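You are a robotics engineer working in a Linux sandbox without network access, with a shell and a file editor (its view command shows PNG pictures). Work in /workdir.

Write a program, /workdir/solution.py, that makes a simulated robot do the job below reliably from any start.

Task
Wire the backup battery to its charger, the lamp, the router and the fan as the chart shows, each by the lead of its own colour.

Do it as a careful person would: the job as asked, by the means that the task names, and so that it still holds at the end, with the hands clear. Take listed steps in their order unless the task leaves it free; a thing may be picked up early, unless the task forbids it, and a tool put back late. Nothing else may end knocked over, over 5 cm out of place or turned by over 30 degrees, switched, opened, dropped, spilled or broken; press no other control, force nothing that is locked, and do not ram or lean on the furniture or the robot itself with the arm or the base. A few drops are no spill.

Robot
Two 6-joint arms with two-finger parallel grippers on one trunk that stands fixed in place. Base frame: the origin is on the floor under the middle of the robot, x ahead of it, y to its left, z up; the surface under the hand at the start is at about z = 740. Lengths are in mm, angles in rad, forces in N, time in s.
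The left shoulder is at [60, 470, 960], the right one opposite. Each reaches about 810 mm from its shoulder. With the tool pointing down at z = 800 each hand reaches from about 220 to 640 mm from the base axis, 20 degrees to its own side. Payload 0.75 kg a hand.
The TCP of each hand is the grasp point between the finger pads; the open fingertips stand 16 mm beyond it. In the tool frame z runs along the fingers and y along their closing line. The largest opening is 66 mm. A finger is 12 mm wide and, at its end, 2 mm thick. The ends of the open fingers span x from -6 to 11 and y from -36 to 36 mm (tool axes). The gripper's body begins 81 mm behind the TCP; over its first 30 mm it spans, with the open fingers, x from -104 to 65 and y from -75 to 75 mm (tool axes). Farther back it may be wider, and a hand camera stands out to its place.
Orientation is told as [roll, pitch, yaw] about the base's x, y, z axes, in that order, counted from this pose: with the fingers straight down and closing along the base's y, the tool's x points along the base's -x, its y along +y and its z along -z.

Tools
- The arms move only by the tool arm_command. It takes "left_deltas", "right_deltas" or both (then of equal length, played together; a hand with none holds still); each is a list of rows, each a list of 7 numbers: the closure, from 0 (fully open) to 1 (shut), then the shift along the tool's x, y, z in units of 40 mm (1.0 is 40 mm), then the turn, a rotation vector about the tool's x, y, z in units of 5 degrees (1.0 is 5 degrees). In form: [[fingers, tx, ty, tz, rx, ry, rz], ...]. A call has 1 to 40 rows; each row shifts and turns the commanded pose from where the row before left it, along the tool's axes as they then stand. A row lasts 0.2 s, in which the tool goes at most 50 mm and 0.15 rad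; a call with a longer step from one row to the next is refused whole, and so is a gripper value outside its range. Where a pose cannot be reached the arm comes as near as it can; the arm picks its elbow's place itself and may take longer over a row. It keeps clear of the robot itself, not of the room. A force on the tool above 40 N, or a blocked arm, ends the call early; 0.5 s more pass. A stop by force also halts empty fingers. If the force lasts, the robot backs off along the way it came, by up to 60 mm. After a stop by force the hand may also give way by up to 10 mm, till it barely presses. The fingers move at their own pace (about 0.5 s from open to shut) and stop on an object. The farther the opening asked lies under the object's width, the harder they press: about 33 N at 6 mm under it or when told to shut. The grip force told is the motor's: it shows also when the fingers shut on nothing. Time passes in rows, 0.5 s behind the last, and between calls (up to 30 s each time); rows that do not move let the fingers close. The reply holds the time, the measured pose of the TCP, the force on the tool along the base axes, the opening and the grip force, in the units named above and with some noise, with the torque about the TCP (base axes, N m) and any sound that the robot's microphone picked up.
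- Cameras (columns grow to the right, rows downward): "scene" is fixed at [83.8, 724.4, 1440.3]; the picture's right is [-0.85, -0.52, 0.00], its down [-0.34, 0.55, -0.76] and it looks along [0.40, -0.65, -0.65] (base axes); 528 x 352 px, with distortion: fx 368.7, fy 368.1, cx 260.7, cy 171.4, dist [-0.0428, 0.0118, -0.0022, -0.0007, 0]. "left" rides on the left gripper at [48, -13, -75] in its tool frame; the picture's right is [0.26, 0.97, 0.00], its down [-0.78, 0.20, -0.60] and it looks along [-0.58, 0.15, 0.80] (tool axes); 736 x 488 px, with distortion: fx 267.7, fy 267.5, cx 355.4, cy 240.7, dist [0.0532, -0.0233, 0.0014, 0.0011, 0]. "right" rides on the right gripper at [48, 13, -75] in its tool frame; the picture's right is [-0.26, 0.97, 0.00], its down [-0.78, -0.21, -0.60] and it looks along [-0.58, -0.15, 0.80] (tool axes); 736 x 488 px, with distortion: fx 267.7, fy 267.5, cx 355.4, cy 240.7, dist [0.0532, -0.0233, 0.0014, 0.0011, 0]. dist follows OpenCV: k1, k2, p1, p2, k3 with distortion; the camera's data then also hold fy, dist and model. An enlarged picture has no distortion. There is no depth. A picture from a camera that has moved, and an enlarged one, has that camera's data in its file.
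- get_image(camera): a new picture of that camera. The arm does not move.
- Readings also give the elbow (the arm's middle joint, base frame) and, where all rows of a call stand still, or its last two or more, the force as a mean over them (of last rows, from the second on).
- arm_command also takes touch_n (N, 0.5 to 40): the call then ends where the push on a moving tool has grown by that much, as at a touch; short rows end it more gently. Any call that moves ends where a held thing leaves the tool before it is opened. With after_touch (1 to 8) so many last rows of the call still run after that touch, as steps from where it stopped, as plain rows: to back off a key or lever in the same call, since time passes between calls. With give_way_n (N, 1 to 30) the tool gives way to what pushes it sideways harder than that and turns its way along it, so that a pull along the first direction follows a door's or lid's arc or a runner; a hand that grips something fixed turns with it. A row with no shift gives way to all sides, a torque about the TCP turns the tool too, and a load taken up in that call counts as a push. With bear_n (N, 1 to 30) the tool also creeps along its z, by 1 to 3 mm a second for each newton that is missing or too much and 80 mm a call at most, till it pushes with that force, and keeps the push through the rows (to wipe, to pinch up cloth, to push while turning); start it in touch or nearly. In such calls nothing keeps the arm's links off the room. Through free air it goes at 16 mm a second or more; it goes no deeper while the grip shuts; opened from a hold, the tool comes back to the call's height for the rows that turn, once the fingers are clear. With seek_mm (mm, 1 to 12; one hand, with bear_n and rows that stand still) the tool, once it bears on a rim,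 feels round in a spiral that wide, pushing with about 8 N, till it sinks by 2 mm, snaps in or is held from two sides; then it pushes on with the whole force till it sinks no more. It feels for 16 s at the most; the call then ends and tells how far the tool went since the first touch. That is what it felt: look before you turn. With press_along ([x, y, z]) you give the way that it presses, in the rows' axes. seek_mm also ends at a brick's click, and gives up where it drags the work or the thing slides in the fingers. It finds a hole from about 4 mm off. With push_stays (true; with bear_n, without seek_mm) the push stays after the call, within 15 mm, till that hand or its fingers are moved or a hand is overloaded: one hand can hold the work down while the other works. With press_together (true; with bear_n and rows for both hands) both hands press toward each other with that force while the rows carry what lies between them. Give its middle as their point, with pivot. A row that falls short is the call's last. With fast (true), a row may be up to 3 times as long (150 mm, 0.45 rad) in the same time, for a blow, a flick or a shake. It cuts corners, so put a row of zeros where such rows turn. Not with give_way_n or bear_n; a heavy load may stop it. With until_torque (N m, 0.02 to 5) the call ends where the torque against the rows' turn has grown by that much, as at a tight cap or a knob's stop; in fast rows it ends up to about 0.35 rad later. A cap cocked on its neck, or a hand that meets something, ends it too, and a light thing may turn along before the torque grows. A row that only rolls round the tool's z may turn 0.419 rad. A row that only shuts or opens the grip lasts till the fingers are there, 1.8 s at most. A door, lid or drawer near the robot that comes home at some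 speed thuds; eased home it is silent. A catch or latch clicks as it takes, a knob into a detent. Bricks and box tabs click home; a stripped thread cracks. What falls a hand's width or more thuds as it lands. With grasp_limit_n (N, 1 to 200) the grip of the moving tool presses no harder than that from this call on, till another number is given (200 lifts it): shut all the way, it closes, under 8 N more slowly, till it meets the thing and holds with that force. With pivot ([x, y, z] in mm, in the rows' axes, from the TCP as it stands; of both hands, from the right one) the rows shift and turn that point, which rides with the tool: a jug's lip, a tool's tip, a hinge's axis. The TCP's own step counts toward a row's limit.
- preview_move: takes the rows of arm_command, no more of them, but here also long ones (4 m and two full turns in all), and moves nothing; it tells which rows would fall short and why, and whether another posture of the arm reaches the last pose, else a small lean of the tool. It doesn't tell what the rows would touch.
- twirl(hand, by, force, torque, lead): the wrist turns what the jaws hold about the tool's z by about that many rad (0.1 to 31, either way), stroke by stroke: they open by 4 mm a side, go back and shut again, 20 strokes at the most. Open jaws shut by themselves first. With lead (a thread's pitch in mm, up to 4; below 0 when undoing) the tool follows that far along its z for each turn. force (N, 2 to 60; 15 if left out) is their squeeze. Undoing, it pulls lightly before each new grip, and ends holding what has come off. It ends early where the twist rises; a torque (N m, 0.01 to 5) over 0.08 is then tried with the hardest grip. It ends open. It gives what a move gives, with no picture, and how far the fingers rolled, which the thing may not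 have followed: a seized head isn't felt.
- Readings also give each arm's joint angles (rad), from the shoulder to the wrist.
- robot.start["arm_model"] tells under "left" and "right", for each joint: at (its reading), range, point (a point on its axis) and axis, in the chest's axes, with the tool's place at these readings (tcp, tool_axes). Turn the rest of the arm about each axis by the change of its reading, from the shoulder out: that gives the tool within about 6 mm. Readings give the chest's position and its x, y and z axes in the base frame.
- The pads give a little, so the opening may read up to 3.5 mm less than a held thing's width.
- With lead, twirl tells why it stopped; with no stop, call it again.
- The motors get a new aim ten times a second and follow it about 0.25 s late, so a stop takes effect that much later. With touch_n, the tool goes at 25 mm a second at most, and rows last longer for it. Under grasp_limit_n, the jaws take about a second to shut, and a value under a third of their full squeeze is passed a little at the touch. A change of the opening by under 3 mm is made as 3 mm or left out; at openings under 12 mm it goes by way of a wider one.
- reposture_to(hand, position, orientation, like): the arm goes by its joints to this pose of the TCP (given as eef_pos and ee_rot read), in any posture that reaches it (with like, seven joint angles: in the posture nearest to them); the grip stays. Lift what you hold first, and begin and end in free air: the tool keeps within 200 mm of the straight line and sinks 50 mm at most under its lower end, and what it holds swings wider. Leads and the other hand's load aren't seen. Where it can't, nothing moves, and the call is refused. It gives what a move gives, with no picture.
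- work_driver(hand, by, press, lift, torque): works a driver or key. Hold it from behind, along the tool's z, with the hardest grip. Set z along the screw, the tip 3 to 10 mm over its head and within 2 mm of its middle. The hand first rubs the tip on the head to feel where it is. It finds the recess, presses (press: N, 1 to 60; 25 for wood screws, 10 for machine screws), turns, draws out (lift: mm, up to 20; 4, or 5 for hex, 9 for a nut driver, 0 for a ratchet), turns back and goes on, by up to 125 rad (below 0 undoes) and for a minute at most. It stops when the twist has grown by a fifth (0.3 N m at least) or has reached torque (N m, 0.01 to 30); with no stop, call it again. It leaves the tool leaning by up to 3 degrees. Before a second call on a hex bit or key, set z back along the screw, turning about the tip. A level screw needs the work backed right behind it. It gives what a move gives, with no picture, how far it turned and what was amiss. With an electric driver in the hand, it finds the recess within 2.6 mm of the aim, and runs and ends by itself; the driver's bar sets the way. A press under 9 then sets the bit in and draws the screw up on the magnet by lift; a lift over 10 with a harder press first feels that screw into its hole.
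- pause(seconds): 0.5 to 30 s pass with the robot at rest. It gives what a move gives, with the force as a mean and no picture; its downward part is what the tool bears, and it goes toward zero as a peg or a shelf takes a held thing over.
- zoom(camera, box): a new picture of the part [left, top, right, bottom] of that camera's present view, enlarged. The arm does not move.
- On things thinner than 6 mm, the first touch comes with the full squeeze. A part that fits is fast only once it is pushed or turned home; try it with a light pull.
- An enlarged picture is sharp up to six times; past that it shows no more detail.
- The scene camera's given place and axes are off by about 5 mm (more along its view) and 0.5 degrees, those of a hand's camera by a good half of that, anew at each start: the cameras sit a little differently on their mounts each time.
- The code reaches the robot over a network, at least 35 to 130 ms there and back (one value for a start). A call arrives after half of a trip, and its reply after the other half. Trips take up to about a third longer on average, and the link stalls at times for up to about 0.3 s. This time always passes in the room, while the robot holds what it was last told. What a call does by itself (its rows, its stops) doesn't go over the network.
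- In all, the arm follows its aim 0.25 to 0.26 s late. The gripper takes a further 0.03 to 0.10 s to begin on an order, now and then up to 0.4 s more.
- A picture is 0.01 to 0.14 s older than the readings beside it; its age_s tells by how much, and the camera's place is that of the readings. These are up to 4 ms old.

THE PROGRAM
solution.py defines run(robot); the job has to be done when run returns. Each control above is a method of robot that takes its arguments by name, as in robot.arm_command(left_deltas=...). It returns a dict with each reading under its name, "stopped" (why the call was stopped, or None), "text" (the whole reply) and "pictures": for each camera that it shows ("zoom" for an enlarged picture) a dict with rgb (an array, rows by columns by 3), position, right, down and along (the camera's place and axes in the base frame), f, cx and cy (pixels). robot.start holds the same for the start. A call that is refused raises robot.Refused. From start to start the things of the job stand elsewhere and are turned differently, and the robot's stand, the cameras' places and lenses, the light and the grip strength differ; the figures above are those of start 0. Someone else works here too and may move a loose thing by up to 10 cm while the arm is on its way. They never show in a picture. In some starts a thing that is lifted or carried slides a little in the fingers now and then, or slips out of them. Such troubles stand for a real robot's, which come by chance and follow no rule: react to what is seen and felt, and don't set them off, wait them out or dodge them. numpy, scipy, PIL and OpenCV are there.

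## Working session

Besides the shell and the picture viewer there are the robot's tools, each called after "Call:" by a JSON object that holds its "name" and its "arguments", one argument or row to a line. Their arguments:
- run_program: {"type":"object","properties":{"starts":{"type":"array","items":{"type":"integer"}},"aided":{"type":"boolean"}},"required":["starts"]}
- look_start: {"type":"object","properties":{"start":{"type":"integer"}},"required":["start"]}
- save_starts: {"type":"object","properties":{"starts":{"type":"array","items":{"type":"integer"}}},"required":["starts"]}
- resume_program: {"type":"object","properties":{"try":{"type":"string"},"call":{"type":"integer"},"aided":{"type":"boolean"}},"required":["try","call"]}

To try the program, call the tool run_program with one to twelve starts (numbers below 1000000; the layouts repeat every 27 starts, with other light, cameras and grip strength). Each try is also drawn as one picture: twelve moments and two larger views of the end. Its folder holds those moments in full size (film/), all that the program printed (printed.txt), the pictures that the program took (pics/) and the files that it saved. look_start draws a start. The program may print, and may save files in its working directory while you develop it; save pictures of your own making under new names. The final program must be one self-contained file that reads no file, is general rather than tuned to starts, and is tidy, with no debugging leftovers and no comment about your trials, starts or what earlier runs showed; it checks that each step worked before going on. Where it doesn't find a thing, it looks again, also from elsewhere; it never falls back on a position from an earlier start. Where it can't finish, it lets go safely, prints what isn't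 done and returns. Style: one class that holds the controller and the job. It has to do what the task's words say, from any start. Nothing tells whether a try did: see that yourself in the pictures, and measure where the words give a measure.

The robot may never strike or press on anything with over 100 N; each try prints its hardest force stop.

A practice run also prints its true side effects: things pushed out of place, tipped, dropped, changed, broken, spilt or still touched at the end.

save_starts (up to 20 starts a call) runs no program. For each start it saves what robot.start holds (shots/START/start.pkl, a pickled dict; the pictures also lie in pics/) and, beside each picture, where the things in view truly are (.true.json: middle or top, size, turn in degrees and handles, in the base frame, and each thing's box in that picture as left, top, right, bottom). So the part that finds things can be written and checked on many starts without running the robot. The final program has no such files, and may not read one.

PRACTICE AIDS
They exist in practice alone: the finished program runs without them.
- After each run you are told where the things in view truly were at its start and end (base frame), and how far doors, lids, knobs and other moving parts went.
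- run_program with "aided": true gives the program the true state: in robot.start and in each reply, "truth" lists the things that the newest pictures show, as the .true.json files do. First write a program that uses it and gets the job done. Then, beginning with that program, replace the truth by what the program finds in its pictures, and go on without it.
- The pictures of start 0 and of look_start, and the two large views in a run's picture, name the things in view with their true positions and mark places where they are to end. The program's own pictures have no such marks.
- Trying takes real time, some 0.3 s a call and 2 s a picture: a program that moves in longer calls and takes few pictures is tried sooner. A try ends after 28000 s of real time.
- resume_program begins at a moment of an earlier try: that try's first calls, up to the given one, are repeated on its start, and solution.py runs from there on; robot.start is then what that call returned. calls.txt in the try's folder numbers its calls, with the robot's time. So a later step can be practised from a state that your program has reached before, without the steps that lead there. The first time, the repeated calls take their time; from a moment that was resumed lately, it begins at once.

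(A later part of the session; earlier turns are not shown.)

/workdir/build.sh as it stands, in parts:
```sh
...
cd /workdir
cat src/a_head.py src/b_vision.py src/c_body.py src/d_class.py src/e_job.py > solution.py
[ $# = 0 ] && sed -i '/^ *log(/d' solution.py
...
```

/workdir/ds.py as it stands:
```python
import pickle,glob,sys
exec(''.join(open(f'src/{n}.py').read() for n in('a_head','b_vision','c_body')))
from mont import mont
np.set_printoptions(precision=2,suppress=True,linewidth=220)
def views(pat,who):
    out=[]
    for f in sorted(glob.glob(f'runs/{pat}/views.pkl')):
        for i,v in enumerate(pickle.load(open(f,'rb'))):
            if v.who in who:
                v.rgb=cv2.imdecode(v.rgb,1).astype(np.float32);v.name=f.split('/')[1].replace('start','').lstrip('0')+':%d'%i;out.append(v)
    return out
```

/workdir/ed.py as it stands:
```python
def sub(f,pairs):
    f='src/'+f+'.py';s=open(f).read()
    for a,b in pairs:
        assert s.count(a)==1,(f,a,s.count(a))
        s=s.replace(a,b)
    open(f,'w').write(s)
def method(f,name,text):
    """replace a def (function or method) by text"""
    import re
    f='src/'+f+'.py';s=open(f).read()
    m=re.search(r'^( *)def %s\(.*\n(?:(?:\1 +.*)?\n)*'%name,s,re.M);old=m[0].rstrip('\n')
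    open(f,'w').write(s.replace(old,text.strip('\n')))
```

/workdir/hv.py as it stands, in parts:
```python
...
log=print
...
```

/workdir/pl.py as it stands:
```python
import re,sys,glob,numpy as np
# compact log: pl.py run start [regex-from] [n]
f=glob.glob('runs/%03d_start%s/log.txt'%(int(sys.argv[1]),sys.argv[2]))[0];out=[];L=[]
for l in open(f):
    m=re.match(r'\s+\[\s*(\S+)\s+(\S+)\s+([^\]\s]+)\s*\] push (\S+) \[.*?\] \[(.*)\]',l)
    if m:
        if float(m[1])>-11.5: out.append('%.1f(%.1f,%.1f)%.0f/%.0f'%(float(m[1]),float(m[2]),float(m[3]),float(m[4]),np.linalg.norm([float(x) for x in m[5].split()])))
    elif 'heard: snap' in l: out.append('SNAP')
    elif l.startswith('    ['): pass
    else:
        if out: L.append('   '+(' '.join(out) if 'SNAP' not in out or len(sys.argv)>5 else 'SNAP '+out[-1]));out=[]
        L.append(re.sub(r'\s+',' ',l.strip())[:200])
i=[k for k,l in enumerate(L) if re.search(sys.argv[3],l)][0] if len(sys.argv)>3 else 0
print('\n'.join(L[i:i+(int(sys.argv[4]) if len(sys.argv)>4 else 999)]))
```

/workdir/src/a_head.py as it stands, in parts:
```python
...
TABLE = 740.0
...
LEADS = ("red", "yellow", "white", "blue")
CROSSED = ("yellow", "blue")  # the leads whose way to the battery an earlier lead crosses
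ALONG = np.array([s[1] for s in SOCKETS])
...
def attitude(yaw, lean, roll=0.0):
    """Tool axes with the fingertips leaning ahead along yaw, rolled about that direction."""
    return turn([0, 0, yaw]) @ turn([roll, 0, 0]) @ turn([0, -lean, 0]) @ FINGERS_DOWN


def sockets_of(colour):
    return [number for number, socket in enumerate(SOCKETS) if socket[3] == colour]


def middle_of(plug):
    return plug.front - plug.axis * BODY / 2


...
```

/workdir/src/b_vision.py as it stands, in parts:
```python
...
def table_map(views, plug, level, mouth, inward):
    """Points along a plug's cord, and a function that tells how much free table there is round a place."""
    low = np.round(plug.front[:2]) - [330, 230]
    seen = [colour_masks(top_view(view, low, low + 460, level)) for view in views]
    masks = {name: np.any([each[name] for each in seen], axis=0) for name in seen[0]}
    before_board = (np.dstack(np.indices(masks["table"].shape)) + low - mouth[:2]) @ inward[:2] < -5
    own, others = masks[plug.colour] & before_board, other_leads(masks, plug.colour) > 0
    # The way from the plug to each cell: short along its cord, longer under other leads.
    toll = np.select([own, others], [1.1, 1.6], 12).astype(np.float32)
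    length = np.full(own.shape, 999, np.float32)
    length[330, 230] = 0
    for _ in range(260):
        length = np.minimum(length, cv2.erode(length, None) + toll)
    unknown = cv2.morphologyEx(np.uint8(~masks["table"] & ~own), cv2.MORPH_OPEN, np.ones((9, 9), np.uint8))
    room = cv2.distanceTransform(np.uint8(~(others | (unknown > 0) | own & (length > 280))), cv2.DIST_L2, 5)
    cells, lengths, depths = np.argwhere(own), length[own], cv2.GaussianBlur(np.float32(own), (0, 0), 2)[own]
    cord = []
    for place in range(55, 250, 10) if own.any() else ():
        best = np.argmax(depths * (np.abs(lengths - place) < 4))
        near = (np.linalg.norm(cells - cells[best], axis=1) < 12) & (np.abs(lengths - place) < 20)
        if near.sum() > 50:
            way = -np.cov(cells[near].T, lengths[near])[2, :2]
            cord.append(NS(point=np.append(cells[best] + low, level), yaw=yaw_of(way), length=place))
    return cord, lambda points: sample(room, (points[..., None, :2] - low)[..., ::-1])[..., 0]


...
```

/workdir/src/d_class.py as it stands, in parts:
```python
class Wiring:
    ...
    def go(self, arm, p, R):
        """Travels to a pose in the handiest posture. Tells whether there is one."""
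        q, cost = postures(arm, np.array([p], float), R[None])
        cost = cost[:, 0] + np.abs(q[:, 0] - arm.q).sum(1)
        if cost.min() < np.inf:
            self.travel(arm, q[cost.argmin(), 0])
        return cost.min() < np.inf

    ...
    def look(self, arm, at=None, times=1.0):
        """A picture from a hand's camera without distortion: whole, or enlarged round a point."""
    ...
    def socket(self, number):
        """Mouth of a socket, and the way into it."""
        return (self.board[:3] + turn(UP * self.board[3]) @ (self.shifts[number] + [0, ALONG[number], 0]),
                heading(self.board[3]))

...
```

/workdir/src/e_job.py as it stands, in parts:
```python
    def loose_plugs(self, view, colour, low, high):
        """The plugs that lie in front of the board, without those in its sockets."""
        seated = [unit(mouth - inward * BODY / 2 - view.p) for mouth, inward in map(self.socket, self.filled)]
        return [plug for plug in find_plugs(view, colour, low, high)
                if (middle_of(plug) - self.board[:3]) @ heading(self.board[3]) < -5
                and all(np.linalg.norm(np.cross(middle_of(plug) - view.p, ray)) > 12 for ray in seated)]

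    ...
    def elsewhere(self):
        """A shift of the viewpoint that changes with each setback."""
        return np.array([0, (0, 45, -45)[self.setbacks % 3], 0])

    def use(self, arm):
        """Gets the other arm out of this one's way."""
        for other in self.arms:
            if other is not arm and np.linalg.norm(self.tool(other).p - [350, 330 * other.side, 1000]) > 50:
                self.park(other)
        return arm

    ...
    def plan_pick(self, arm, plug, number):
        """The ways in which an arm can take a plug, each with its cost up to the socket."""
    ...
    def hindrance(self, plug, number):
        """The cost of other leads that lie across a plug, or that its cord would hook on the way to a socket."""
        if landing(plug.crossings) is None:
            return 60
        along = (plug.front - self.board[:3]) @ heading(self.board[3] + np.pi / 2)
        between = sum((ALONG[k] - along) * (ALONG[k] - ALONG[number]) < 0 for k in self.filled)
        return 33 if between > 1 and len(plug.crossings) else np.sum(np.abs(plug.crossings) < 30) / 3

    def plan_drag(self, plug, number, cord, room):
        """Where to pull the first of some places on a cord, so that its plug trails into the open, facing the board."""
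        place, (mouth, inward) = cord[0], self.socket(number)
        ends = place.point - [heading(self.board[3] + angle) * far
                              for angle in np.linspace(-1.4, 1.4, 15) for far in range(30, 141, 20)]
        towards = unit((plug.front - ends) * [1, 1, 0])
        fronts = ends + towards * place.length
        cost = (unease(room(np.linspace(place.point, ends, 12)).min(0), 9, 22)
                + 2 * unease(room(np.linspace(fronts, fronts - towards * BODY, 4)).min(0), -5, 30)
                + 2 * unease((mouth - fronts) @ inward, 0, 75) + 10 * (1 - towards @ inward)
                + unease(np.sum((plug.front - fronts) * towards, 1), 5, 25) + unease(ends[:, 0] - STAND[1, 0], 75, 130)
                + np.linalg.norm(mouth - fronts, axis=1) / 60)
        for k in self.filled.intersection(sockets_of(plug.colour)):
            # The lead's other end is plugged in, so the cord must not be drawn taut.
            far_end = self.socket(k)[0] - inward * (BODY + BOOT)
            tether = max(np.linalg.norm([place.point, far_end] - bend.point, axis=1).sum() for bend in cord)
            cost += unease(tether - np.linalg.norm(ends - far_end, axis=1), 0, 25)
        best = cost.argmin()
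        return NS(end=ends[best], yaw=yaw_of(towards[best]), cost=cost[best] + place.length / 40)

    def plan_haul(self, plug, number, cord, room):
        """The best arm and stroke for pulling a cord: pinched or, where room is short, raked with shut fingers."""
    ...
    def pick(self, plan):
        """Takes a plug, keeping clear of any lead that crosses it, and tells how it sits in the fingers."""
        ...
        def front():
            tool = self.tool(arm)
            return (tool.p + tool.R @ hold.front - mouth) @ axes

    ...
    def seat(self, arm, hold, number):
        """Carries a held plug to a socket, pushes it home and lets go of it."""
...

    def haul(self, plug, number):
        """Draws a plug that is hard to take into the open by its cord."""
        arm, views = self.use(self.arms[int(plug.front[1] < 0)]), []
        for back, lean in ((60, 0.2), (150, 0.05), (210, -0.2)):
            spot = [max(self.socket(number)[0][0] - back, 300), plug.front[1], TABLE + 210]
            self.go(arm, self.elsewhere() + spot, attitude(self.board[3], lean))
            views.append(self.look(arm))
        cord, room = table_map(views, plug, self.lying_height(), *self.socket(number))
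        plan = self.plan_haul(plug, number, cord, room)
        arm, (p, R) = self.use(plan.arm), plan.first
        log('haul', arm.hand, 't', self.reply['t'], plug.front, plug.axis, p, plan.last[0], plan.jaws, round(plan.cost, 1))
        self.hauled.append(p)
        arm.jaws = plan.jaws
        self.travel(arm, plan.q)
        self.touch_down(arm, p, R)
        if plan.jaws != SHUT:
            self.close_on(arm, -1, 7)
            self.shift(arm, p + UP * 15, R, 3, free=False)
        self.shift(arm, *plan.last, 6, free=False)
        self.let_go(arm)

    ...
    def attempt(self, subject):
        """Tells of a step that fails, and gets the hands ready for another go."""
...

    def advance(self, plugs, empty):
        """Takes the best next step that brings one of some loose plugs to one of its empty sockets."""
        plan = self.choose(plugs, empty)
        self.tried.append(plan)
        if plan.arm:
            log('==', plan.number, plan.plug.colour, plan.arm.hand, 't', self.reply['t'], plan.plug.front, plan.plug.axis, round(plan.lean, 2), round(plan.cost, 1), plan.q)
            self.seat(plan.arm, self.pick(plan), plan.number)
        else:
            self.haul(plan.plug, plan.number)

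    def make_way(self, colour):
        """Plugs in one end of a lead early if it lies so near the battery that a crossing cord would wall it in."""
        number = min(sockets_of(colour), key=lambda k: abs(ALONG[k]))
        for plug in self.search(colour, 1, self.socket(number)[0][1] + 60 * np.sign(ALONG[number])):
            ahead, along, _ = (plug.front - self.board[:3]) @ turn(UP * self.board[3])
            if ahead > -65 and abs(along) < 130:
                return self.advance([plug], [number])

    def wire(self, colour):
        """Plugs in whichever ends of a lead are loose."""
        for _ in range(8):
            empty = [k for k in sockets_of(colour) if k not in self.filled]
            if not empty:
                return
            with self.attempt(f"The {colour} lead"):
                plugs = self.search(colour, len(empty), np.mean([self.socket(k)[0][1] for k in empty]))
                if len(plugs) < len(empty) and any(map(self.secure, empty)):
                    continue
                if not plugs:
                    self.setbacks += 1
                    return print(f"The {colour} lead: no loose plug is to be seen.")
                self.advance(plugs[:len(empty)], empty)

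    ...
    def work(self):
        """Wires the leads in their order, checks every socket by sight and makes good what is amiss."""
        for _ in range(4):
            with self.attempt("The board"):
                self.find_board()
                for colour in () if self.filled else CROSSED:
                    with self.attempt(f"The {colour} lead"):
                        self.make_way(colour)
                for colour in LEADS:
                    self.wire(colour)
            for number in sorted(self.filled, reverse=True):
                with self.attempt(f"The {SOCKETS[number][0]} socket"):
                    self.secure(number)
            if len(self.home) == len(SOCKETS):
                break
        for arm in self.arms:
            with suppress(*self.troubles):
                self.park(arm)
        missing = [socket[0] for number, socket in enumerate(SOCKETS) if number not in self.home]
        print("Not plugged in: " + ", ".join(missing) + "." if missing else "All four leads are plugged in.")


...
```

View /workdir/tmp/a.png

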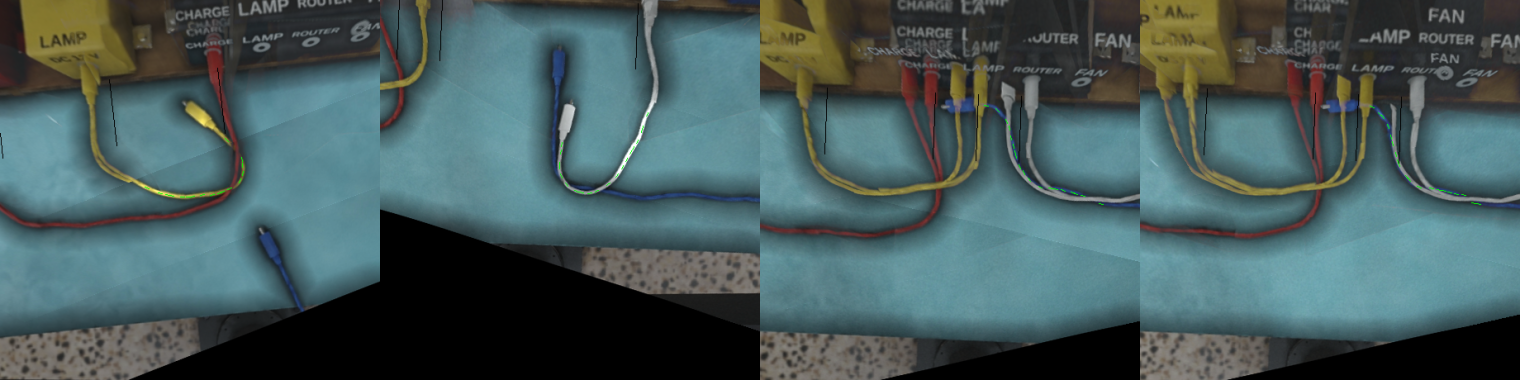

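```bash
cd /workdir && python - <<'E'
from ed import *
sub('a_head',[('''CROSSED = ("yellow", "blue")  # the leads whose way to the battery an earlier lead crosses''',
'''CROSSES = {"red": "yellow", "white": "blue"}  # the later lead whose way to the battery each of these crosses''')])
method('e_job','advance','''
    def advance(self, plugs, empty):
        """Takes the best next step that brings one of some loose plugs to one of its empty sockets."""
        plan = self.choose(plugs, empty)
        crossed = CROSSES.get(plan.plug.colour)
        if not plan.arm and crossed and self.make_way(crossed, [plan.plug.front], 130):
            return
        self.tried.append(plan)
        if plan.arm:
            log('==', plan.number, plan.plug.colour, plan.arm.hand, 't', self.reply['t'], plan.plug.front, plan.plug.axis, round(plan.lean, 2), round(plan.cost, 1), plan.q)
            self.seat(plan.arm, self.pick(plan), plan.number)
        else:
            self.haul(plan.plug, plan.number)
''')
method('e_job','make_way','''
    def make_way(self, colour, places, reach):
        """Plugs in a lead's first end before its turn if it lies within reach of some places. Tells whether it did."""
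        numbers = sockets_of(colour)
        plugs = [] if self.filled.intersection(numbers) else self.search(colour, numbers)
        ends = [(np.linalg.norm((plug.front - places)[:, :2], axis=1).min(), number, plug)
                for plug, number in self.paired(plugs, numbers)]
        distance, number, plug = min(ends, default=(np.inf, None, None))
        if distance < reach:
            self.advance([plug], [number])
        return distance < reach
''')
method('e_job','search','''
    def search(self, colour, numbers):
        """Looks over the table, beginning near some sockets, till it has seen a loose plug for each of them."""
        y, found = np.mean([self.socket(k)[0][1] for k in numbers]), []
        for side_y, (x, lean) in sorted(product((350, 140, -140, -350), ((400, 0.1), (310, -0.1), (440, 0.25))),
                                        key=lambda spot: abs(spot[0] - y)):
            arm = self.use(self.arms[side_y < 0])
            if self.go(arm, self.elsewhere() + [x, side_y, TABLE + 200], attitude(0, lean)):
                for plug in self.loose_plugs(self.look(arm), colour, (160, side_y - 280), (660, side_y + 280)):
                    if plug.match > 0.7 and all(np.linalg.norm(middle_of(plug) - middle_of(p)) > 12 for p in found):
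                        found.append(plug)
            if len(found) >= len(numbers):
                break
        return sorted(found, key=lambda plug: -plug.match)[:len(numbers)]
''')
method('e_job','choose','''
    def paired(self, plugs, empty):
        """Loose plugs with their sockets: left plug, left socket; one plug alone goes to the nearer."""
        if len(plugs) == len(empty):
            return zip(sorted(plugs, key=lambda plug: -plug.front[1]), empty)
        return [(plug, min(empty, key=lambda k: np.linalg.norm(plug.front - self.socket(k)[0]))) for plug in plugs]

    def choose(self, plugs, empty):
        """The best next step: a way to take a plug or, as a plan without an arm, a haul."""
        plans = []
        for plug, number in self.paired(plugs, empty):
            tried, mouth = [plan for plan in self.tried if plan.number == number], self.socket(number)[0]
            plans.append(NS(arm=None, plug=plug, number=number, cost=30 + sum(-8 if t.arm else 12 for t in tried)))
            drag = max([np.linalg.norm(other.front - mouth) for other in plugs if other is not plug], default=0)
            for plan in (plan for arm in self.arms for plan in self.plan_pick(arm, plug, number)):
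                again = sum(2 + 2 * (t.arm is plan.arm) * np.sum([abs(t.lean - plan.lean) < 0.15, t.skew == plan.skew])
                            for t in tried if t.arm)
                plan.cost += drag / 40 + self.hindrance(plug, number) + again + 10 * (1 - plug.match)
                plans.append(plan)
        return min(plans, key=lambda plan: plan.cost)
''')
sub('e_job',[('self.search(colour, len(empty), np.mean([self.socket(k)[0][1] for k in empty]))','self.search(colour, empty)'),
('self.advance(plugs[:len(empty)], empty)','self.advance(plugs, empty)'),
('''                for colour in () if self.filled else CROSSED:
                    with self.attempt(f"The {colour} lead"):
                        self.make_way(colour)
''','''                self.clear_sockets()
'''),
('''    def wire(self, colour):
''','''    def clear_sockets(self):
        """Sees to the plugs that lie so near an earlier lead's socket that its cord would wall them in."""
        for colour in CROSSES.values():
            earlier = [self.socket(k)[0] for other in LEADS[:LEADS.index(colour)] for k in sockets_of(other)]
            with self.attempt(f"The {colour} lead"):
                self.make_way(colour, earlier, 80)

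    def wire(self, colour):
'''),
('for angle in np.linspace(-1.4, 1.4, 15)','for angle in np.linspace(-1.8, 1.8, 19)'),
('''        plan = self.plan_haul(plug, number, cord, room)
''','''        # Each further haul for a socket makes do with less room.
        spare = 3 * sum(plan.number == number and not plan.arm for plan in self.tried[:-1])
        plan = self.plan_haul(plug, number, cord, lambda points: room(points) + spare)
''')])
sub('b_vision',[('for _ in range(260):','for _ in range(310):'),('(length > 280)','(length > 330)'),('range(55, 250, 10)','range(55, 300, 10)')])
E
python hv.py "$(cat tmp/cases)"'+[(30,67,(45,46,47),"yellow",3),(30,53,(45,46,47),"white",4),(30,53,(66,67,68,69),"blue",5),(30,53,(70,71,72,73),"blue",5)]' | grep -v plug
```

```text
75 right 0.0 15.2 [466.23 -70.79 758.65] [ 389.59 -139.2   757.65] 0.5914571285247803
48 right 24.0 7.9 [453.65 -76.75 757.68] [ 394.04 -113.76  765.68] 0.537642240524292
14 right 24.0 11.1 [ 377.5  -210.    756.04] [ 275.81 -168.53  764.04] 0.5147826671600342
41 right 24.0 5.1 [ 473.81 -278.61  758.32] [ 382.94 -341.11  766.32] 1.274606704711914
74 left 24.0 5.7 [423.57 111.01 758.38] [376.4   11.5  766.38] 1.2031683921813965
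47 left 24.0 5.6 [421.57 110.01 758.36] [374.28  10.56 766.36] 1.2908985614776611
50 right 24.0 6.1 [410.59 -54.13 758.93] [322.07 -70.38 766.93] 1.6748168468475342
30 right 24.0 5.0 [334.5  -85.91 756.56] [286.77 -71.4  764.56] 1.0138399600982666
34 left 24.0 7.0 [331.66  -9.73 757.54] [307.42  33.9  765.54] 0.7553582191467285
40 left 24.0 8.2 [352.46  77.42 755.67] [273.75  33.97 763.67] 1.009171485900879
45 right 24.0 4.9 [368.58 -89.89 758.88] [298.71 -85.57 766.88] 1.1725006103515625
14 right 24.0 10.3 [ 383.49 -208.16  755.82] [ 281.81 -166.53  763.82] 0.5433073043823242
67 its cord lies where no hand can take it
53 right 24.0 18.9 [ 320.78 -201.85  755.72] [ 346.23 -328.42  763.72] 0.46086716651916504
53 its cord lies where no hand can take it
53 its cord lies where no hand can take it
```

View /workdir/tmp/a.png

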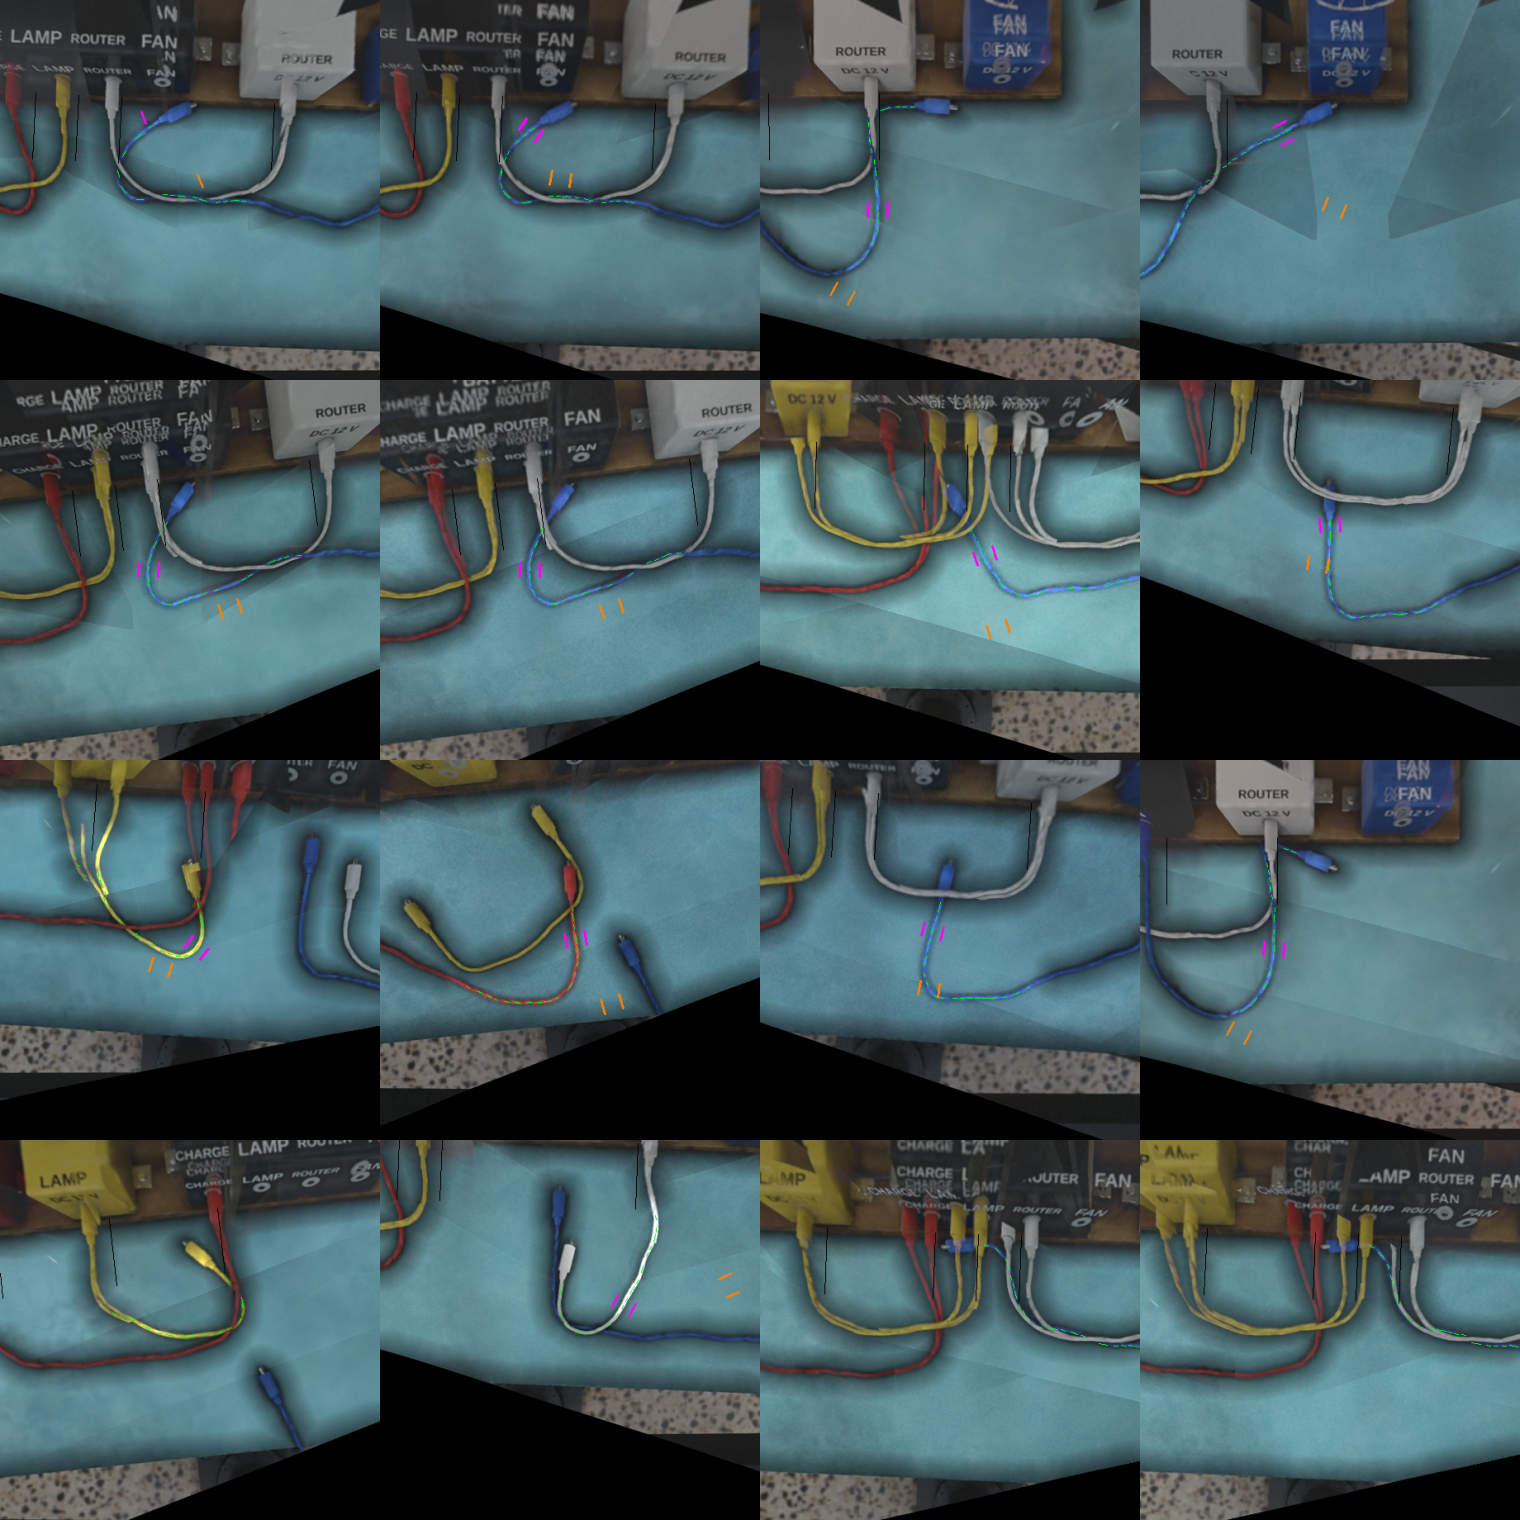

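```bash
cd /workdir && python - <<'E'
from ed import *
method('e_job','advance','''
    def advance(self, plugs, empty):
        """Takes the best next step that brings one of some loose plugs to one of its empty sockets."""
        plan = self.choose(plugs, empty)
        hauls = sum(tried.number == plan.number and not tried.arm for tried in self.tried)
        crossed = CROSSES.get(plan.plug.colour)
        self.tried.append(plan)
        if plan.arm:
            log('==', plan.number, plan.plug.colour, plan.arm.hand, 't', self.reply['t'], plan.plug.front, plan.plug.axis, round(plan.lean, 2), round(plan.cost, 1), plan.q)
            self.seat(plan.arm, self.pick(plan), plan.number)
        elif hauls or not (crossed and self.make_way(crossed, [plan.plug.front], 130)):
            self.haul(plan.plug, plan.number, 3 * hauls)
''')
sub('e_job',[('''        # Each further haul for a socket makes do with less room.
        spare = 3 * sum(plan.number == number and not plan.arm for plan in self.tried[:-1])
''',''),('room(points) + spare','room(points) + squeeze'),
('''    def haul(self, plug, number):
        """Draws a plug that is hard to take into the open by its cord."""''','''    def haul(self, plug, number, squeeze):
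        """Draws a plug that is hard to take into the open by its cord, with squeeze mm less room than usual."""'''),
('''            tether = max(np.linalg.norm([place.point, far_end] - bend.point, axis=1).sum() for bend in cord)
''','''            bends = [bend.point for bend in cord if bend is place or (mouth - bend.point) @ inward > 90]
            tether = max(np.linalg.norm([place.point, far_end] - bend, axis=1).sum() for bend in bends)
''')])
E
python hv.py "$(cat tmp/cases)"'+[(30,53,(45,46,47),"white",4)]' | grep -v plug; python pl.py 30 41 '== 0' 36 1| cut -c1-900;  python pl.py 30 74 '== 0' 24 1| cut -c1-900
```

```text
75 right 0.0 15.2 [466.23 -70.79 758.65] [ 389.59 -139.2   757.65] 0.4969649314880371
48 right 24.0 7.9 [453.65 -76.75 757.68] [ 394.04 -113.76  765.68] 0.5034904479980469
14 right 24.0 11.1 [ 377.5  -210.    756.04] [ 275.81 -168.53  764.04] 0.48483729362487793
41 right 24.0 5.1 [ 473.81 -278.61  758.32] [ 382.94 -341.11  766.32] 1.1270604133605957
74 left 24.0 5.7 [423.57 111.01 758.38] [376.4   11.5  766.38] 1.1707978248596191
47 left 24.0 5.6 [421.57 110.01 758.36] [374.28  10.56 766.36] 1.1810007095336914
50 right 24.0 6.1 [410.59 -54.13 758.93] [322.07 -70.38 766.93] 1.4961085319519043
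30 right 24.0 5.0 [334.5  -85.91 756.56] [286.77 -71.4  764.56] 0.9664757251739502
34 left 24.0 7.0 [331.66  -9.73 757.54] [307.42  33.9  765.54] 0.629594087600708
40 left 24.0 8.2 [352.46  77.42 755.67] [273.75  33.97 763.67] 0.9127035140991211
45 right 24.0 4.9 [368.58 -89.89 758.88] [298.71 -85.57 766.88] 1.0365941524505615
14 right 24.0 10.3 [ 383.49 -208.16  755.82] [ 281.81 -166.53  763.82] 0.536658525466919
53 right 24.0 19.3 [ 320.78 -201.85  755.72] [ 346.23 -328.42  763.72] 0.40598249435424805
== 0 red left t 158.2 [484.87 360. 746.27] [ 1. -0.04 -0.01] 0.35 1.8 [ 0.31 0.32 2.08 -0.22 0.42 0.46]
hover [484.33 360.47 746.53] moved [-0.54 0.44 0.22] 0.92
down [3.35 1.71 0.53 0.56 0.36]
cross 0 [ 1.67 -0.98 0.36] skew 0.0
grip 11.5 33.3
held [-11.44 1.27 17.61] change [-2.07 1.27 -0.25] [ 1. 0. -0.01] 0.92
entry 0.6 0.0 [ 0.38 0.26 2.19 -0.38 0.37 0.71]
held [-11.42 1.28 17.61] change [-0.02 0.02 -0. ] [ 1. 0. -0.] 0.92
ring [-0.1 1.09 0.32] 1.0 0.32
   -10.7(-0.2,-0.5)0/11 -9.7(0.4,-0.1)1/13 -8.8(1.3,0.1)2/9 -7.9(0.6,-0.3)3/17 -6.8(0.0,-0.1)4/21 -6.1(0.3,-0.0)6/17 -5.7(0.2,-0.1)7/26 -5.6(0.2,-0.0)9/23 -5.3(0.1,0.0)11/28 -5.2(0.2,0.1)14/25 -4.8(0.4,0.3)16/27 -4.5(0.5,0.5)18/28 -2.5(0.2,1.5)20/32 -1.4(0.3,1.7)20/35 0.7(0.3,2.1)21/35 3.9(0.2,2.4)21/35 SNAP
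>> miss 0 namespace(home=False, inside=np.True_, firm=np.False_)
seen 0 1.0 0.5
boot left 0.0 [-1.6 0.62 29.42] gap 0.9 [-0.87 0.38 0.91] 0.92
boot left 0.0 [-0.91 0.89 14.56] gap 2.5 [-2.31 0.04 3.33] 0.89
boot left 0.0 [-0.35 1.51 0.26] gap 2.3 [-2.19 0.06 3.05] 0.87
boot left 0.0 [ 0.25 0.68 -0.96] gap 2.5 [-2.31 -0. 3.37] 0.89
grip 4.7 32.6
   -2.5(-0.3,-1.3)0/14 -2.5(-0.3,-1.4)2/16 -2.4(-0.2,-1.5)5/16 -2.4(0.0,-1.5)7/16 -2.4(0.0,-1.4)10/17 -2.4(0.0,-1.4)12/22 -2.3(0.0,-1.3)14/24 -1.8(0.1,-1.2)17/25 -0.7(0.0,-0.6)18/26 -0.6(-0.1,0.1)20/38
>> t=261 stopped in row 3 (left hand): the force on the tool passed its limit at 40 N (the readings are from after the stop); the commanded pose is now the measured one
   -0.9(-0.3,0.1)22/3 0.6(0.2,0.6)28/31
>> t=263 stopped in row 2 (left hand): the force on the tool passed its limit at 40 N (the readings are from after the stop); the commanded pose is now the measured one
   0.3(-0.0,0.3)28/3
>> t=264 stopped in row 2 (left hand): the force on the tool passed its limit at 40 N (the readings are from after the stop); the commanded pose is now the measured one
   1.4(-0.2,-0.0)34/2
>> t=265 stopped in row 3 (left hand): the force on the tool passed its limit at 40 N (the readings are from after the stop); the commanded pose is now the measured one
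   2.1(-0.3,0.1)38/2
>> t=266 stopped in row 3 (left hand): the force on the tool passed its limit at 40 N (the readings are from after the stop); the commanded pose is now the measured one
   2.6(-0.3,0.1)42/1
>> pushed 0 namespace(home=False, inside=np.True_, firm=np.True_)
== 3 yellow left t 277.3 [416.27 98.55 746.7 ] [ 0.93 -0.36 -0.01] 0.45 7.3 [ 0.92 0.49 1.8 -0.48 0.51 0.92]
hover [416.07 98.29 746.52] moved [-0.21 -0.28 -0.23] 0.99
down [ 1.07 1.55 -0.31 -0.47 -0.36]
cross [-54. -46.] 0 [ 1.16 -0.65 -0.36] skew 0.0
grip 11.5 33.0
held [-10.74 1.32 19.4 ] change [-2.28 1.32 -0.03] [ 1. 0.01 -0.01] 0.96
entry 0.8 -0.3 [ 0.94 0.68 1.5 -0.43 0.5 1.33]
== 0 red left t 147.1 [363.41 508.97 745.78] [ 0.98 0.21 -0. ] 0.65 9.4 [-0.05 0. 2.79 0.32 -0.31 -0.18]
hover [362.45 508.04 745.92] moved [-0.97 -0.89 0.01] 0.97
down [ 2.4 1.19 -2.12]
cross 0 [ 0.66 0.13 -2.12] skew -0.0
grip 11.5 32.9
held [-10.08 -0.63 21.2 ] change [-2.86 -0.63 2.19] [ 1. 0.01 -0.01] 0.97
entry 0.4 0.2 [ 0.24 0.18 2.56 1.13 -0.41 -0.92]
held [-10.27 -0.59 21.42] change [ 0.29 0.04 -0.06] [ 1. -0. 0.] 0.97
ring [-1.5 0.1 -0.74] 0.68 0.54
   -11.2(0.0,0.1)0/8 -9.6(-0.5,-0.1)0/10 -9.2(-0.3,-0.9)1/12 -8.9(-0.4,-1.0)2/13 -8.7(-0.4,-1.0)4/16 -8.2(-0.4,-0.6)7/14 -7.3(-0.2,-0.2)8/11 -7.0(-0.2,0.0)10/18 -6.7(-0.0,0.0)12/20 -6.4(-0.0,0.1)14/18 -6.3(-0.1,0.3)16/21 -5.2(0.0,0.8)18/24 -5.0(0.1,0.8)19/30 -4.4(-0.0,1.2)21/31 -4.0(-0.1,1.3)23/31 -3.5(-0.1,1.4)25/32 -3.5(-0.1,1.4)27/37 -2.8(-0.0,1.7)29/39
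>> t=210 stopped in row 3 (left hand): the force on the tool passed its limit at 40 N (the readings are from after the stop); the commanded pose is now the measured one
   -2.8(-0.2,1.4)31/3
>> miss 0 namespace(home=False, inside=np.True_, firm=np.True_)
seen 0 1.0 1.3
boot left 0.0 [ 1.45 -0.52 29.77] gap 1.9 [-1.88 0. 1.16] 0.96
boot left 0.0 [-0.53 0.56 13.57] gap 1.9 [-1.87 -0.02 1.37] 0.94
boot left 0.0 [ 1.08 -1.04 0.63] gap 2.2 [-2.17 -0.04 1.77] 0.89
boot left 0.0 [-0.29 0.06 -0.27] gap 2.1 [-2.03 -0.04 1.72] 0.94
grip 5.9 32.6
   -2.0(0.1,0.8)0/16 -1.9(0.0,0.6)2/18 -1.8(-0.0,-0.4)5/24 -1.7(-0.1,-0.8)7/25 -1.4(-0.1,-0.9)9/23 -1.4(-0.2,-0.9)11/27 SNAP 0.4(-0.1,-0.6)14/21 0.7(-0.1,-0.7)14/31
>> pushed 0 namespace(home=True, inside=np.True_, firm=np.False_)
== 2 red left t 261.8 [429.2 205.98 745.67] [ 0.98 0.21 -0.01] 0.45 0.7 [ 0.83 0.42 1.93 -0.66 0.66 1.53]
hover [427.92 205.17 746.4 ] moved [-1.29 -0.8 0.72] 0.98
down [ 2.88 0.81 -0.31 -1.56]
```

```bash
cd /workdir && cat > pq.py <<'E'
import re,sys,glob,numpy as np
def presses(f):
    out=[];cur=None;k=None;boot=False
    for l in open(f):
        if l.startswith('=='): k=int(l[3]);hand=l.split()[3][0]
        if l.startswith('entry'): roll=float(l.split()[2])
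        if l.startswith('ring'): cur=dict(k=k,hand=hand,roll=roll,rows=[],snap=None,stops=0);out.append(cur)
        if l.startswith(('>> miss','seen','==')): cur=None
        if cur is None: continue
        m=re.match(r'\s+\[\s*(\S+)\s+(\S+)\s+([^\]\s]+)\s*\] push (\S+) \[(.*?)\] \[(.*)\]',l)
        if m: cur['rows'].append([float(m[i]) for i in (1,2,3,4)]+[float(x) for x in m[5].split()+m[6].split()])
        if 'heard: snap' in l and cur['snap'] is None: cur['snap']=len(cur['rows'])
        if 'stopped in' in l: cur['stops']+=1
    return [dict(p,rows=np.array(p['rows'])) for p in out if p['rows']]
if __name__=='__main__':
  for f in sorted(glob.glob('runs/%s_*/log.txt'%sys.argv[1])):
    s=re.search(r'start(\d+)',f)[1]
    for g in sorted(glob.glob('runs/%s_start%s/log.txt'%(sys.argv[2],s)))+[f]:
        P=sorted(presses(g),key=lambda p:p['k'])
        print(g[5:-8].ljust(12),' '.join(('%d:%2.0f%s(%4.1f)'%(p['k'],p['rows'][:,3].max(),' ' if p['snap'] else 'X',p['rows'][min((p['snap'] or 99)-1,len(p['rows'])-1),2])) for p in P))
E
python pq.py 030 '02[678]'
```

```text
027_start38  0:14 (-0.5) 1:14 ( 0.2) 2: 9 ( 0.8) 3: 8 ( 0.8) 4:13 ( 0.5) 5:14 ( 0.4) 6:12 (-0.2) 7:18 ( 0.2)
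030_start38  0:28 ( 1.1) 1:17 ( 0.4) 2: 9 ( 1.0) 3:13 ( 0.4) 4:14 ( 0.6) 5:17 ( 1.2) 6:14 ( 0.4) 7:20 ( 0.5)
028_start41  0:16 (-0.2) 1:13 ( 0.0) 2: 8 ( 0.8) 3:12 ( 0.3) 4:14 ( 0.5) 5:15 ( 0.6) 6: 8 (-0.2) 7:14 (-0.1)
030_start41  0:21 ( 2.4) 1: 9 (-0.5) 2:10 ( 0.6) 3:15 ( 0.8) 4:16 ( 0.4) 5:18 ( 0.3) 6:14 ( 0.2) 7:15 ( 0.6)
027_start45  0:14 (-1.4) 1:14 (-0.0) 2:13 ( 0.6) 3:14 ( 0.3) 4:16 ( 0.8) 5:20 ( 1.5) 6:11 ( 0.8) 7:14 ( 0.9)
030_start45  0:19 ( 1.1) 1:13 (-0.3) 2:18 ( 1.6) 3:16 ( 0.5) 4:17 ( 1.0) 5:20 ( 0.4) 6:12 ( 0.8) 7:12 ( 0.5)
028_start48  0:14 (-0.1) 1:15 (-0.3) 2:20X( 2.9) 3:14 ( 0.4) 4:16 (-0.2) 4:14 ( 0.0) 5: 8 ( 0.2) 6:13 ( 1.0) 7:14 ( 0.4)
030_start48  0:19 ( 0.0) 1:13 (-0.4) 2:22 ( 0.6) 3:15 ( 1.0) 4:16 ( 1.2) 5:10 ( 0.5) 6:13 ( 0.6) 7:14 ( 1.5)
028_start50  0:14 ( 0.0) 1: 7 ( 0.2) 2:12X(-0.3) 2:15 ( 0.6) 3:12X(-0.5) 3:10X(-0.4) 3:20 (-0.0) 4:14 ( 0.3) 5:13 ( 0.4) 6:17 ( 0.1) 7:14 ( 0.5)
030_start50  0:15 ( 0.2) 1:11 ( 0.4) 2:17 ( 1.1) 3:21 ( 0.6) 4:15 ( 0.6) 5:16 ( 0.5) 6:20 ( 0.4) 7:14 ( 1.3)
028_start52  0: 7 ( 0.1) 1:13 ( 0.4) 2:17 ( 0.6) 3:30X(-1.9) 4:14 ( 0.1) 5:20 ( 0.1) 6:16 ( 0.1) 7:10 (-0.2)
030_start52  0: 9 (-0.2) 1:14 ( 0.9) 2:22 ( 1.5) 3:30X( 1.8) 4:16 ( 0.2) 5:20 ( 0.3) 6:18 ( 0.1) 7:19 ( 0.1)
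028_start53  0:15 (-0.1) 1: 8 ( 0.4) 2:22 (-0.1) 3:14 ( 0.1) 4:19 (-0.6) 5:14 (-0.1) 6:13 ( 0.0) 7:19 (-0.3)
030_start53  0:15 ( 0.2) 1:10 ( 0.7) 2:20 ( 2.5) 3:14 ( 0.6) 4:30 ( 0.6) 5:12 ( 0.6) 6:15 ( 0.0) 7:18 ( 0.4)
028_start67  0:15 ( 0.8) 1:16 (-0.1) 2:20 ( 0.3) 3:16 (-0.1) 4:22 ( 0.2) 5:11 ( 0.2) 6: 8 ( 0.0) 7:18 (-0.4)
030_start67  0:21 ( 0.7) 1:14 ( 0.3) 2:24 ( 0.2) 3:23 ( 0.9) 4:22 ( 0.1) 5:12 ( 0.8) 6: 7 ( 0.4) 7:19 (-0.0)
028_start74  0:22 (-0.6) 1:13 ( 0.0) 2:16 ( 0.2) 3:19 ( 0.0) 4: 8 ( 0.1) 5:10 ( 0.1) 6:10 ( 0.5) 7:12 ( 0.2)
030_start74  0:31X( 1.4) 1:14 (-0.2) 2:16 ( 0.9) 3:17 ( 0.4) 4:10 ( 0.6) 5:10 ( 0.3) 6:12 ( 0.5) 7:16 ( 0.5)
028_start75  0:18 ( 1.0) 1:13 (-0.2) 2:16 (-0.2) 3:17 ( 0.8) 4:11 ( 0.2) 6:12 (-0.1) 7: 9 (-0.2)
030_start75  0:26 ( 0.8) 1:14 (-0.1) 2:17 ( 0.7) 3:24 ( 0.8) 4:15 ( 0.2) 5: 8 ( 0.0) 6:15 (-0.1) 7: 8 ( 0.1)
028_start77  0:13 ( 0.2) 1: 9 ( 0.3) 2:18 ( 0.3) 3:29X(-0.7) 4:13 ( 0.4) 5:17 (-0.0) 6:12 (-0.3) 7:13 (-0.3)
030_start77  0:15 ( 0.3) 1:11 ( 0.1) 2:20 ( 0.8) 3:21 ( 0.2) 4:12 ( 0.5) 5:22 ( 0.5) 6:11 ( 0.3) 7:13 ( 0.0)
028_start78  0: 9 ( 0.3) 1:20 (-0.1) 2: 8 ( 0.0) 3:10X(-0.6) 3:15 ( 0.3) 4:20 (-0.2) 5:12 (-0.4) 6:16 ( 0.0) 7:12 (-0.1)
030_start78  0: 8 (-0.2) 1:22 ( 2.3) 2: 9 ( 0.9) 3:17 ( 0.7) 4:24 ( 0.4) 5:16 ( 0.4) 6:20 ( 0.4) 7:14 ( 1.1)
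```

```bash
cd /workdir && cat > pq2.py <<'E'
from pq import *
np.set_printoptions(precision=2,suppress=True,linewidth=200)
D=[]
for f in sorted(glob.glob('runs/%s_*/log.txt'%sys.argv[1])):
    s=re.search(r'start(\d+)',f)[1]
    for g in sorted(glob.glob('runs/%s_start%s/log.txt'%(sys.argv[2],s))):
        A={p['k']:p for p in presses(g)};B={p['k']:p for p in presses(f)}
        for k in A:
            if k in B:
                z=lambda p:p['rows'][p['rows'][:,3]>.6*p['rows'][:,3].max(),1:3].mean(0)
                D.append([k,A[k]['rows'][:,3].max(),B[k]['rows'][:,3].max(),*z(A[k]),*z(B[k]),B[k]['roll']])
D=np.array(D);print(len(D),D.mean(0))
for k in range(8): print(k,D[D[:,0]==k].mean(0))
d=D[:,2]-D[:,1]
X=np.c_[D[:,6]**2-D[:,4]**2,D[:,6]-D[:,4],D[:,5]**2-D[:,3]**2,np.ones(len(D))]
for n in (3,4):
    c=np.linalg.lstsq(X[:,:n],d,rcond=None)[0];r=d-X[:,:n]@c;print(c,np.sqrt(np.diag(np.linalg.inv(X[:,:n].T@X[:,:n])))*r.std())
E
python pq2.py 030 '02[678]'; python pl.py 30 52 '== 3' 26 1 | cut -c1-700; python pl.py 30 48 '== 6' 26 | cut -c1-200
```

```text
95 [ 3.48 14.28 16.35  0.06  0.09  0.03  0.49 -0.01]
0 [ 0.   14.21 19.    0.16 -0.14  0.04  0.44  0.12]
1 [ 1.   12.95 13.71  0.13 -0.02 -0.01  0.25  0.04]
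2 [ 2.   15.03 17.02 -0.04  0.45 -0.27  0.81 -0.14]
3 [ 3.   17.24 18.87 -0.15 -0.01  0.11  0.65 -0.23]
4 [ 4.   14.67 17.13  0.06  0.21 -0.    0.47  0.18]
5 [ 5.   13.86 15.77  0.07  0.14  0.11  0.53  0.04]
6 [ 6.   12.33 14.12  0.15  0.09  0.19  0.36  0.01]
7 [ 7.   13.89 15.16  0.11 -0.01  0.08  0.42 -0.09]
[-0.13  3.07  3.55] [0.79 0.64 1.51]
[-0.27  1.39  2.51  1.55] [0.76 0.77 1.49 0.42]
== 3 yellow left t 377.4 [496.21 97.78 746.44] [ 0.98 0.18 -0.01] 0.55 11.1 [ 0.9 0.73 1.37 -0.65 0.87 1.47]
hover [495.8 97.89 746.64] moved [-0.4 0.04 -0. ] 0.92
down [ 0.63 0. -0.24 -0.16]
cross [-97. -89.] 0 [ 0.39 -0.45 -0.16] skew -0.0
grip 11.5 31.0
held [-11.41 0.51 21.49] change [-1.05 0.51 0.6 ] [ 1. 0.01 -0.02] 0.89
entry 3.0 -0.5 [ 0.93 0.84 1.26 -0.39 0.33 1.3 ]
held [-10.98 0.44 21. ] change [-0.62 -0.06 0.19] [ 1. 0. -0.01] 0.96
ring [ 0.01 0.43 -0.09] 1.0 0.75
   -10.8(0.4,-0.2)0/20 -10.2(-0.2,-0.6)0/23 -9.8(-0.3,-0.5)2/4 -9.6(-0.3,-0.5)4/22 -9.7(-0.2,-0.6)6/23 -9.2(-0.1,-0.5)8/19 -8.1(-0.3,0.3)10/14 -7.8(-0.2,0.3)11/17 -7.8(-0.3,0.3)13/26 -6.9(-0.4,0.3)16/28 -6.8(-0.4,0.4)17/32 -6.6(-0.4,0.2)19/23 -6.2(-0.3,0.6)22/20 -6.0(-0.4,0.6)23/35 -6.0(-0.3,0.6)26/35 -5.6(-0.7,0.5)28/39 -4.0(-0.6,1.4)30/33
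>> t=442 stopped in row 3 (left hand): the force on the tool passed its limit at 40 N (the readings are from after the stop); the commanded pose is now the measured one
   -4.0(-0.0,1.8)30/9
>> miss 3 namespace(home=False, inside=np.True_, firm=np.True_)
seen 3 0.99 1.5
boot right 0.30000000000000004 [ -1.39 -10.51 27.23] gap 2.4 [-2.14 1.91 1.42] 0.9
boot right 0.30000000000000004 [ 0.91 -3.02 11.21] gap 3.1 [-2.8 1.94 1.89] 0.91
boot right 0.30000000000000004 [ 0.62 -0.24 0.31] gap 4.6 [-4.32 2.02 3.1 ] 0.95
boot right 0.30000000000000004 [-2.4 -3.88 -7.19] gap 3.2 [-2.95 1.97 1.83] 0.92
grip 3.1 31.1
   -3.4(-0.1,0.0)0/17 -3.5(0.6,-0.1)2/11 -3.4(0.9,-0.2)5/17 -3.4(0.8,-0.1)7/20 -3.3(0.9,-0.1)10/25 -3.1(0.9,0.0)12/18 -2.4(1.5,0.6)14/19 SNAP -2.4(1.6,0.6)16/23 -1.1(1.8,1.5)18/27
>> pushed 3 namespace(home=True, inside=np.True_, firm=np.False_)
== 1 yellow left t 504.9 [469.52 221. 746.72] [ 0.58 0.81 -0. ] 0.65 13.3 [ 0.84 0.72 1.45 -0.68 1.23 2.11]
hover [469.6 221.89 746.05] moved [ 0.05 0.92 -0.52] 0.9
down [ 3.67 1.62 -0.66 -0.51 -0.66]
cross [-103. -84.] 0 [ 0.73 -1.05 -0.66] skew -0.0
grip 11.5 30.6
== 6 white right t 452.1 [ 399.77 -341.81 746.78] [ 1. 0.05 -0.01] 0.65 3.8 [ 0.55 0.14 2.56 1.14 -0.32 -0.71]
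hover [ 396.45 -342.46 746.52] moved [-3.32 -0.57 -0.08] 1.0
down [ 2.26 1.3 -0.82]
cross [-103. -93.] 0 [ 1.28 0.36 -0.82] skew -0.0
grip 11.5 28.2
held [-9.78 0.21 22.93] change [-2.05 0.21 0.63] [ 1. -0.02 -0.02] 0.91
entry 0.2 0.0 [ 0.86 0.35 2.2 1.79 -0.52 -1.06]
held [-9.73 0.2 22.96] change [-0.02 -0.01 -0.05] [ 1. -0. -0.] 0.86
ring [-1.88 1.56 -1.13] 0.08 0.15
The white lead: the socket cannot be made out.
== 4 white right t 503.1 [ 390.31 -158.33 746.69] [ 0.83 -0.56 -0.01] 0.55 5.6 [ 1.04 0.57 1.69 -0.65 1.03 2.02]
hover [ 387.65 -157.44 747.6 ] moved [-2.6 0.96 1.47] 0.92
down [ 1.65 0.03 -0.73]
cross 0 [ 0.31 1.39 -0.73] skew 0.0
grip 11.5 28.2
held [-12.31 0.54 20.76] change [-0.66 0.54 1.69] [ 1. -0.01 -0.05] 0.91
entry 0.3 0.2 [ 1.04 0.65 1.6 -0.85 0.6 1.79]
held [-12.34 0.49 20.74] change [ 0. -0.05 0.03] [ 1. -0. 0.] 0.89
ring [-0.43 0.7 0.61] 0.89 0.9
   SNAP -2.0(0.3,1.7)15/29
== 6 white right t 565.0 [ 422.89 -219.7 746.75] [ 0.99 -0.11 -0.01] 0.45 4.5 [ 0.8 0.36 2.03 -0.69 0.57 1.46]
hover [ 419.3 -218.92 747.07] moved [-3.58 0.83 0.71] 0.97
down [ 3.98 1.06 -0.13 -2.11]
cross 0 [ 0.15 0.56 -2.11] skew 0.0
grip 11.8 27.9
held [-13.6 0.34 17.97] change [-0.33 0.34 2.49] [ 1. -0.01 -0.02] 0.82
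```

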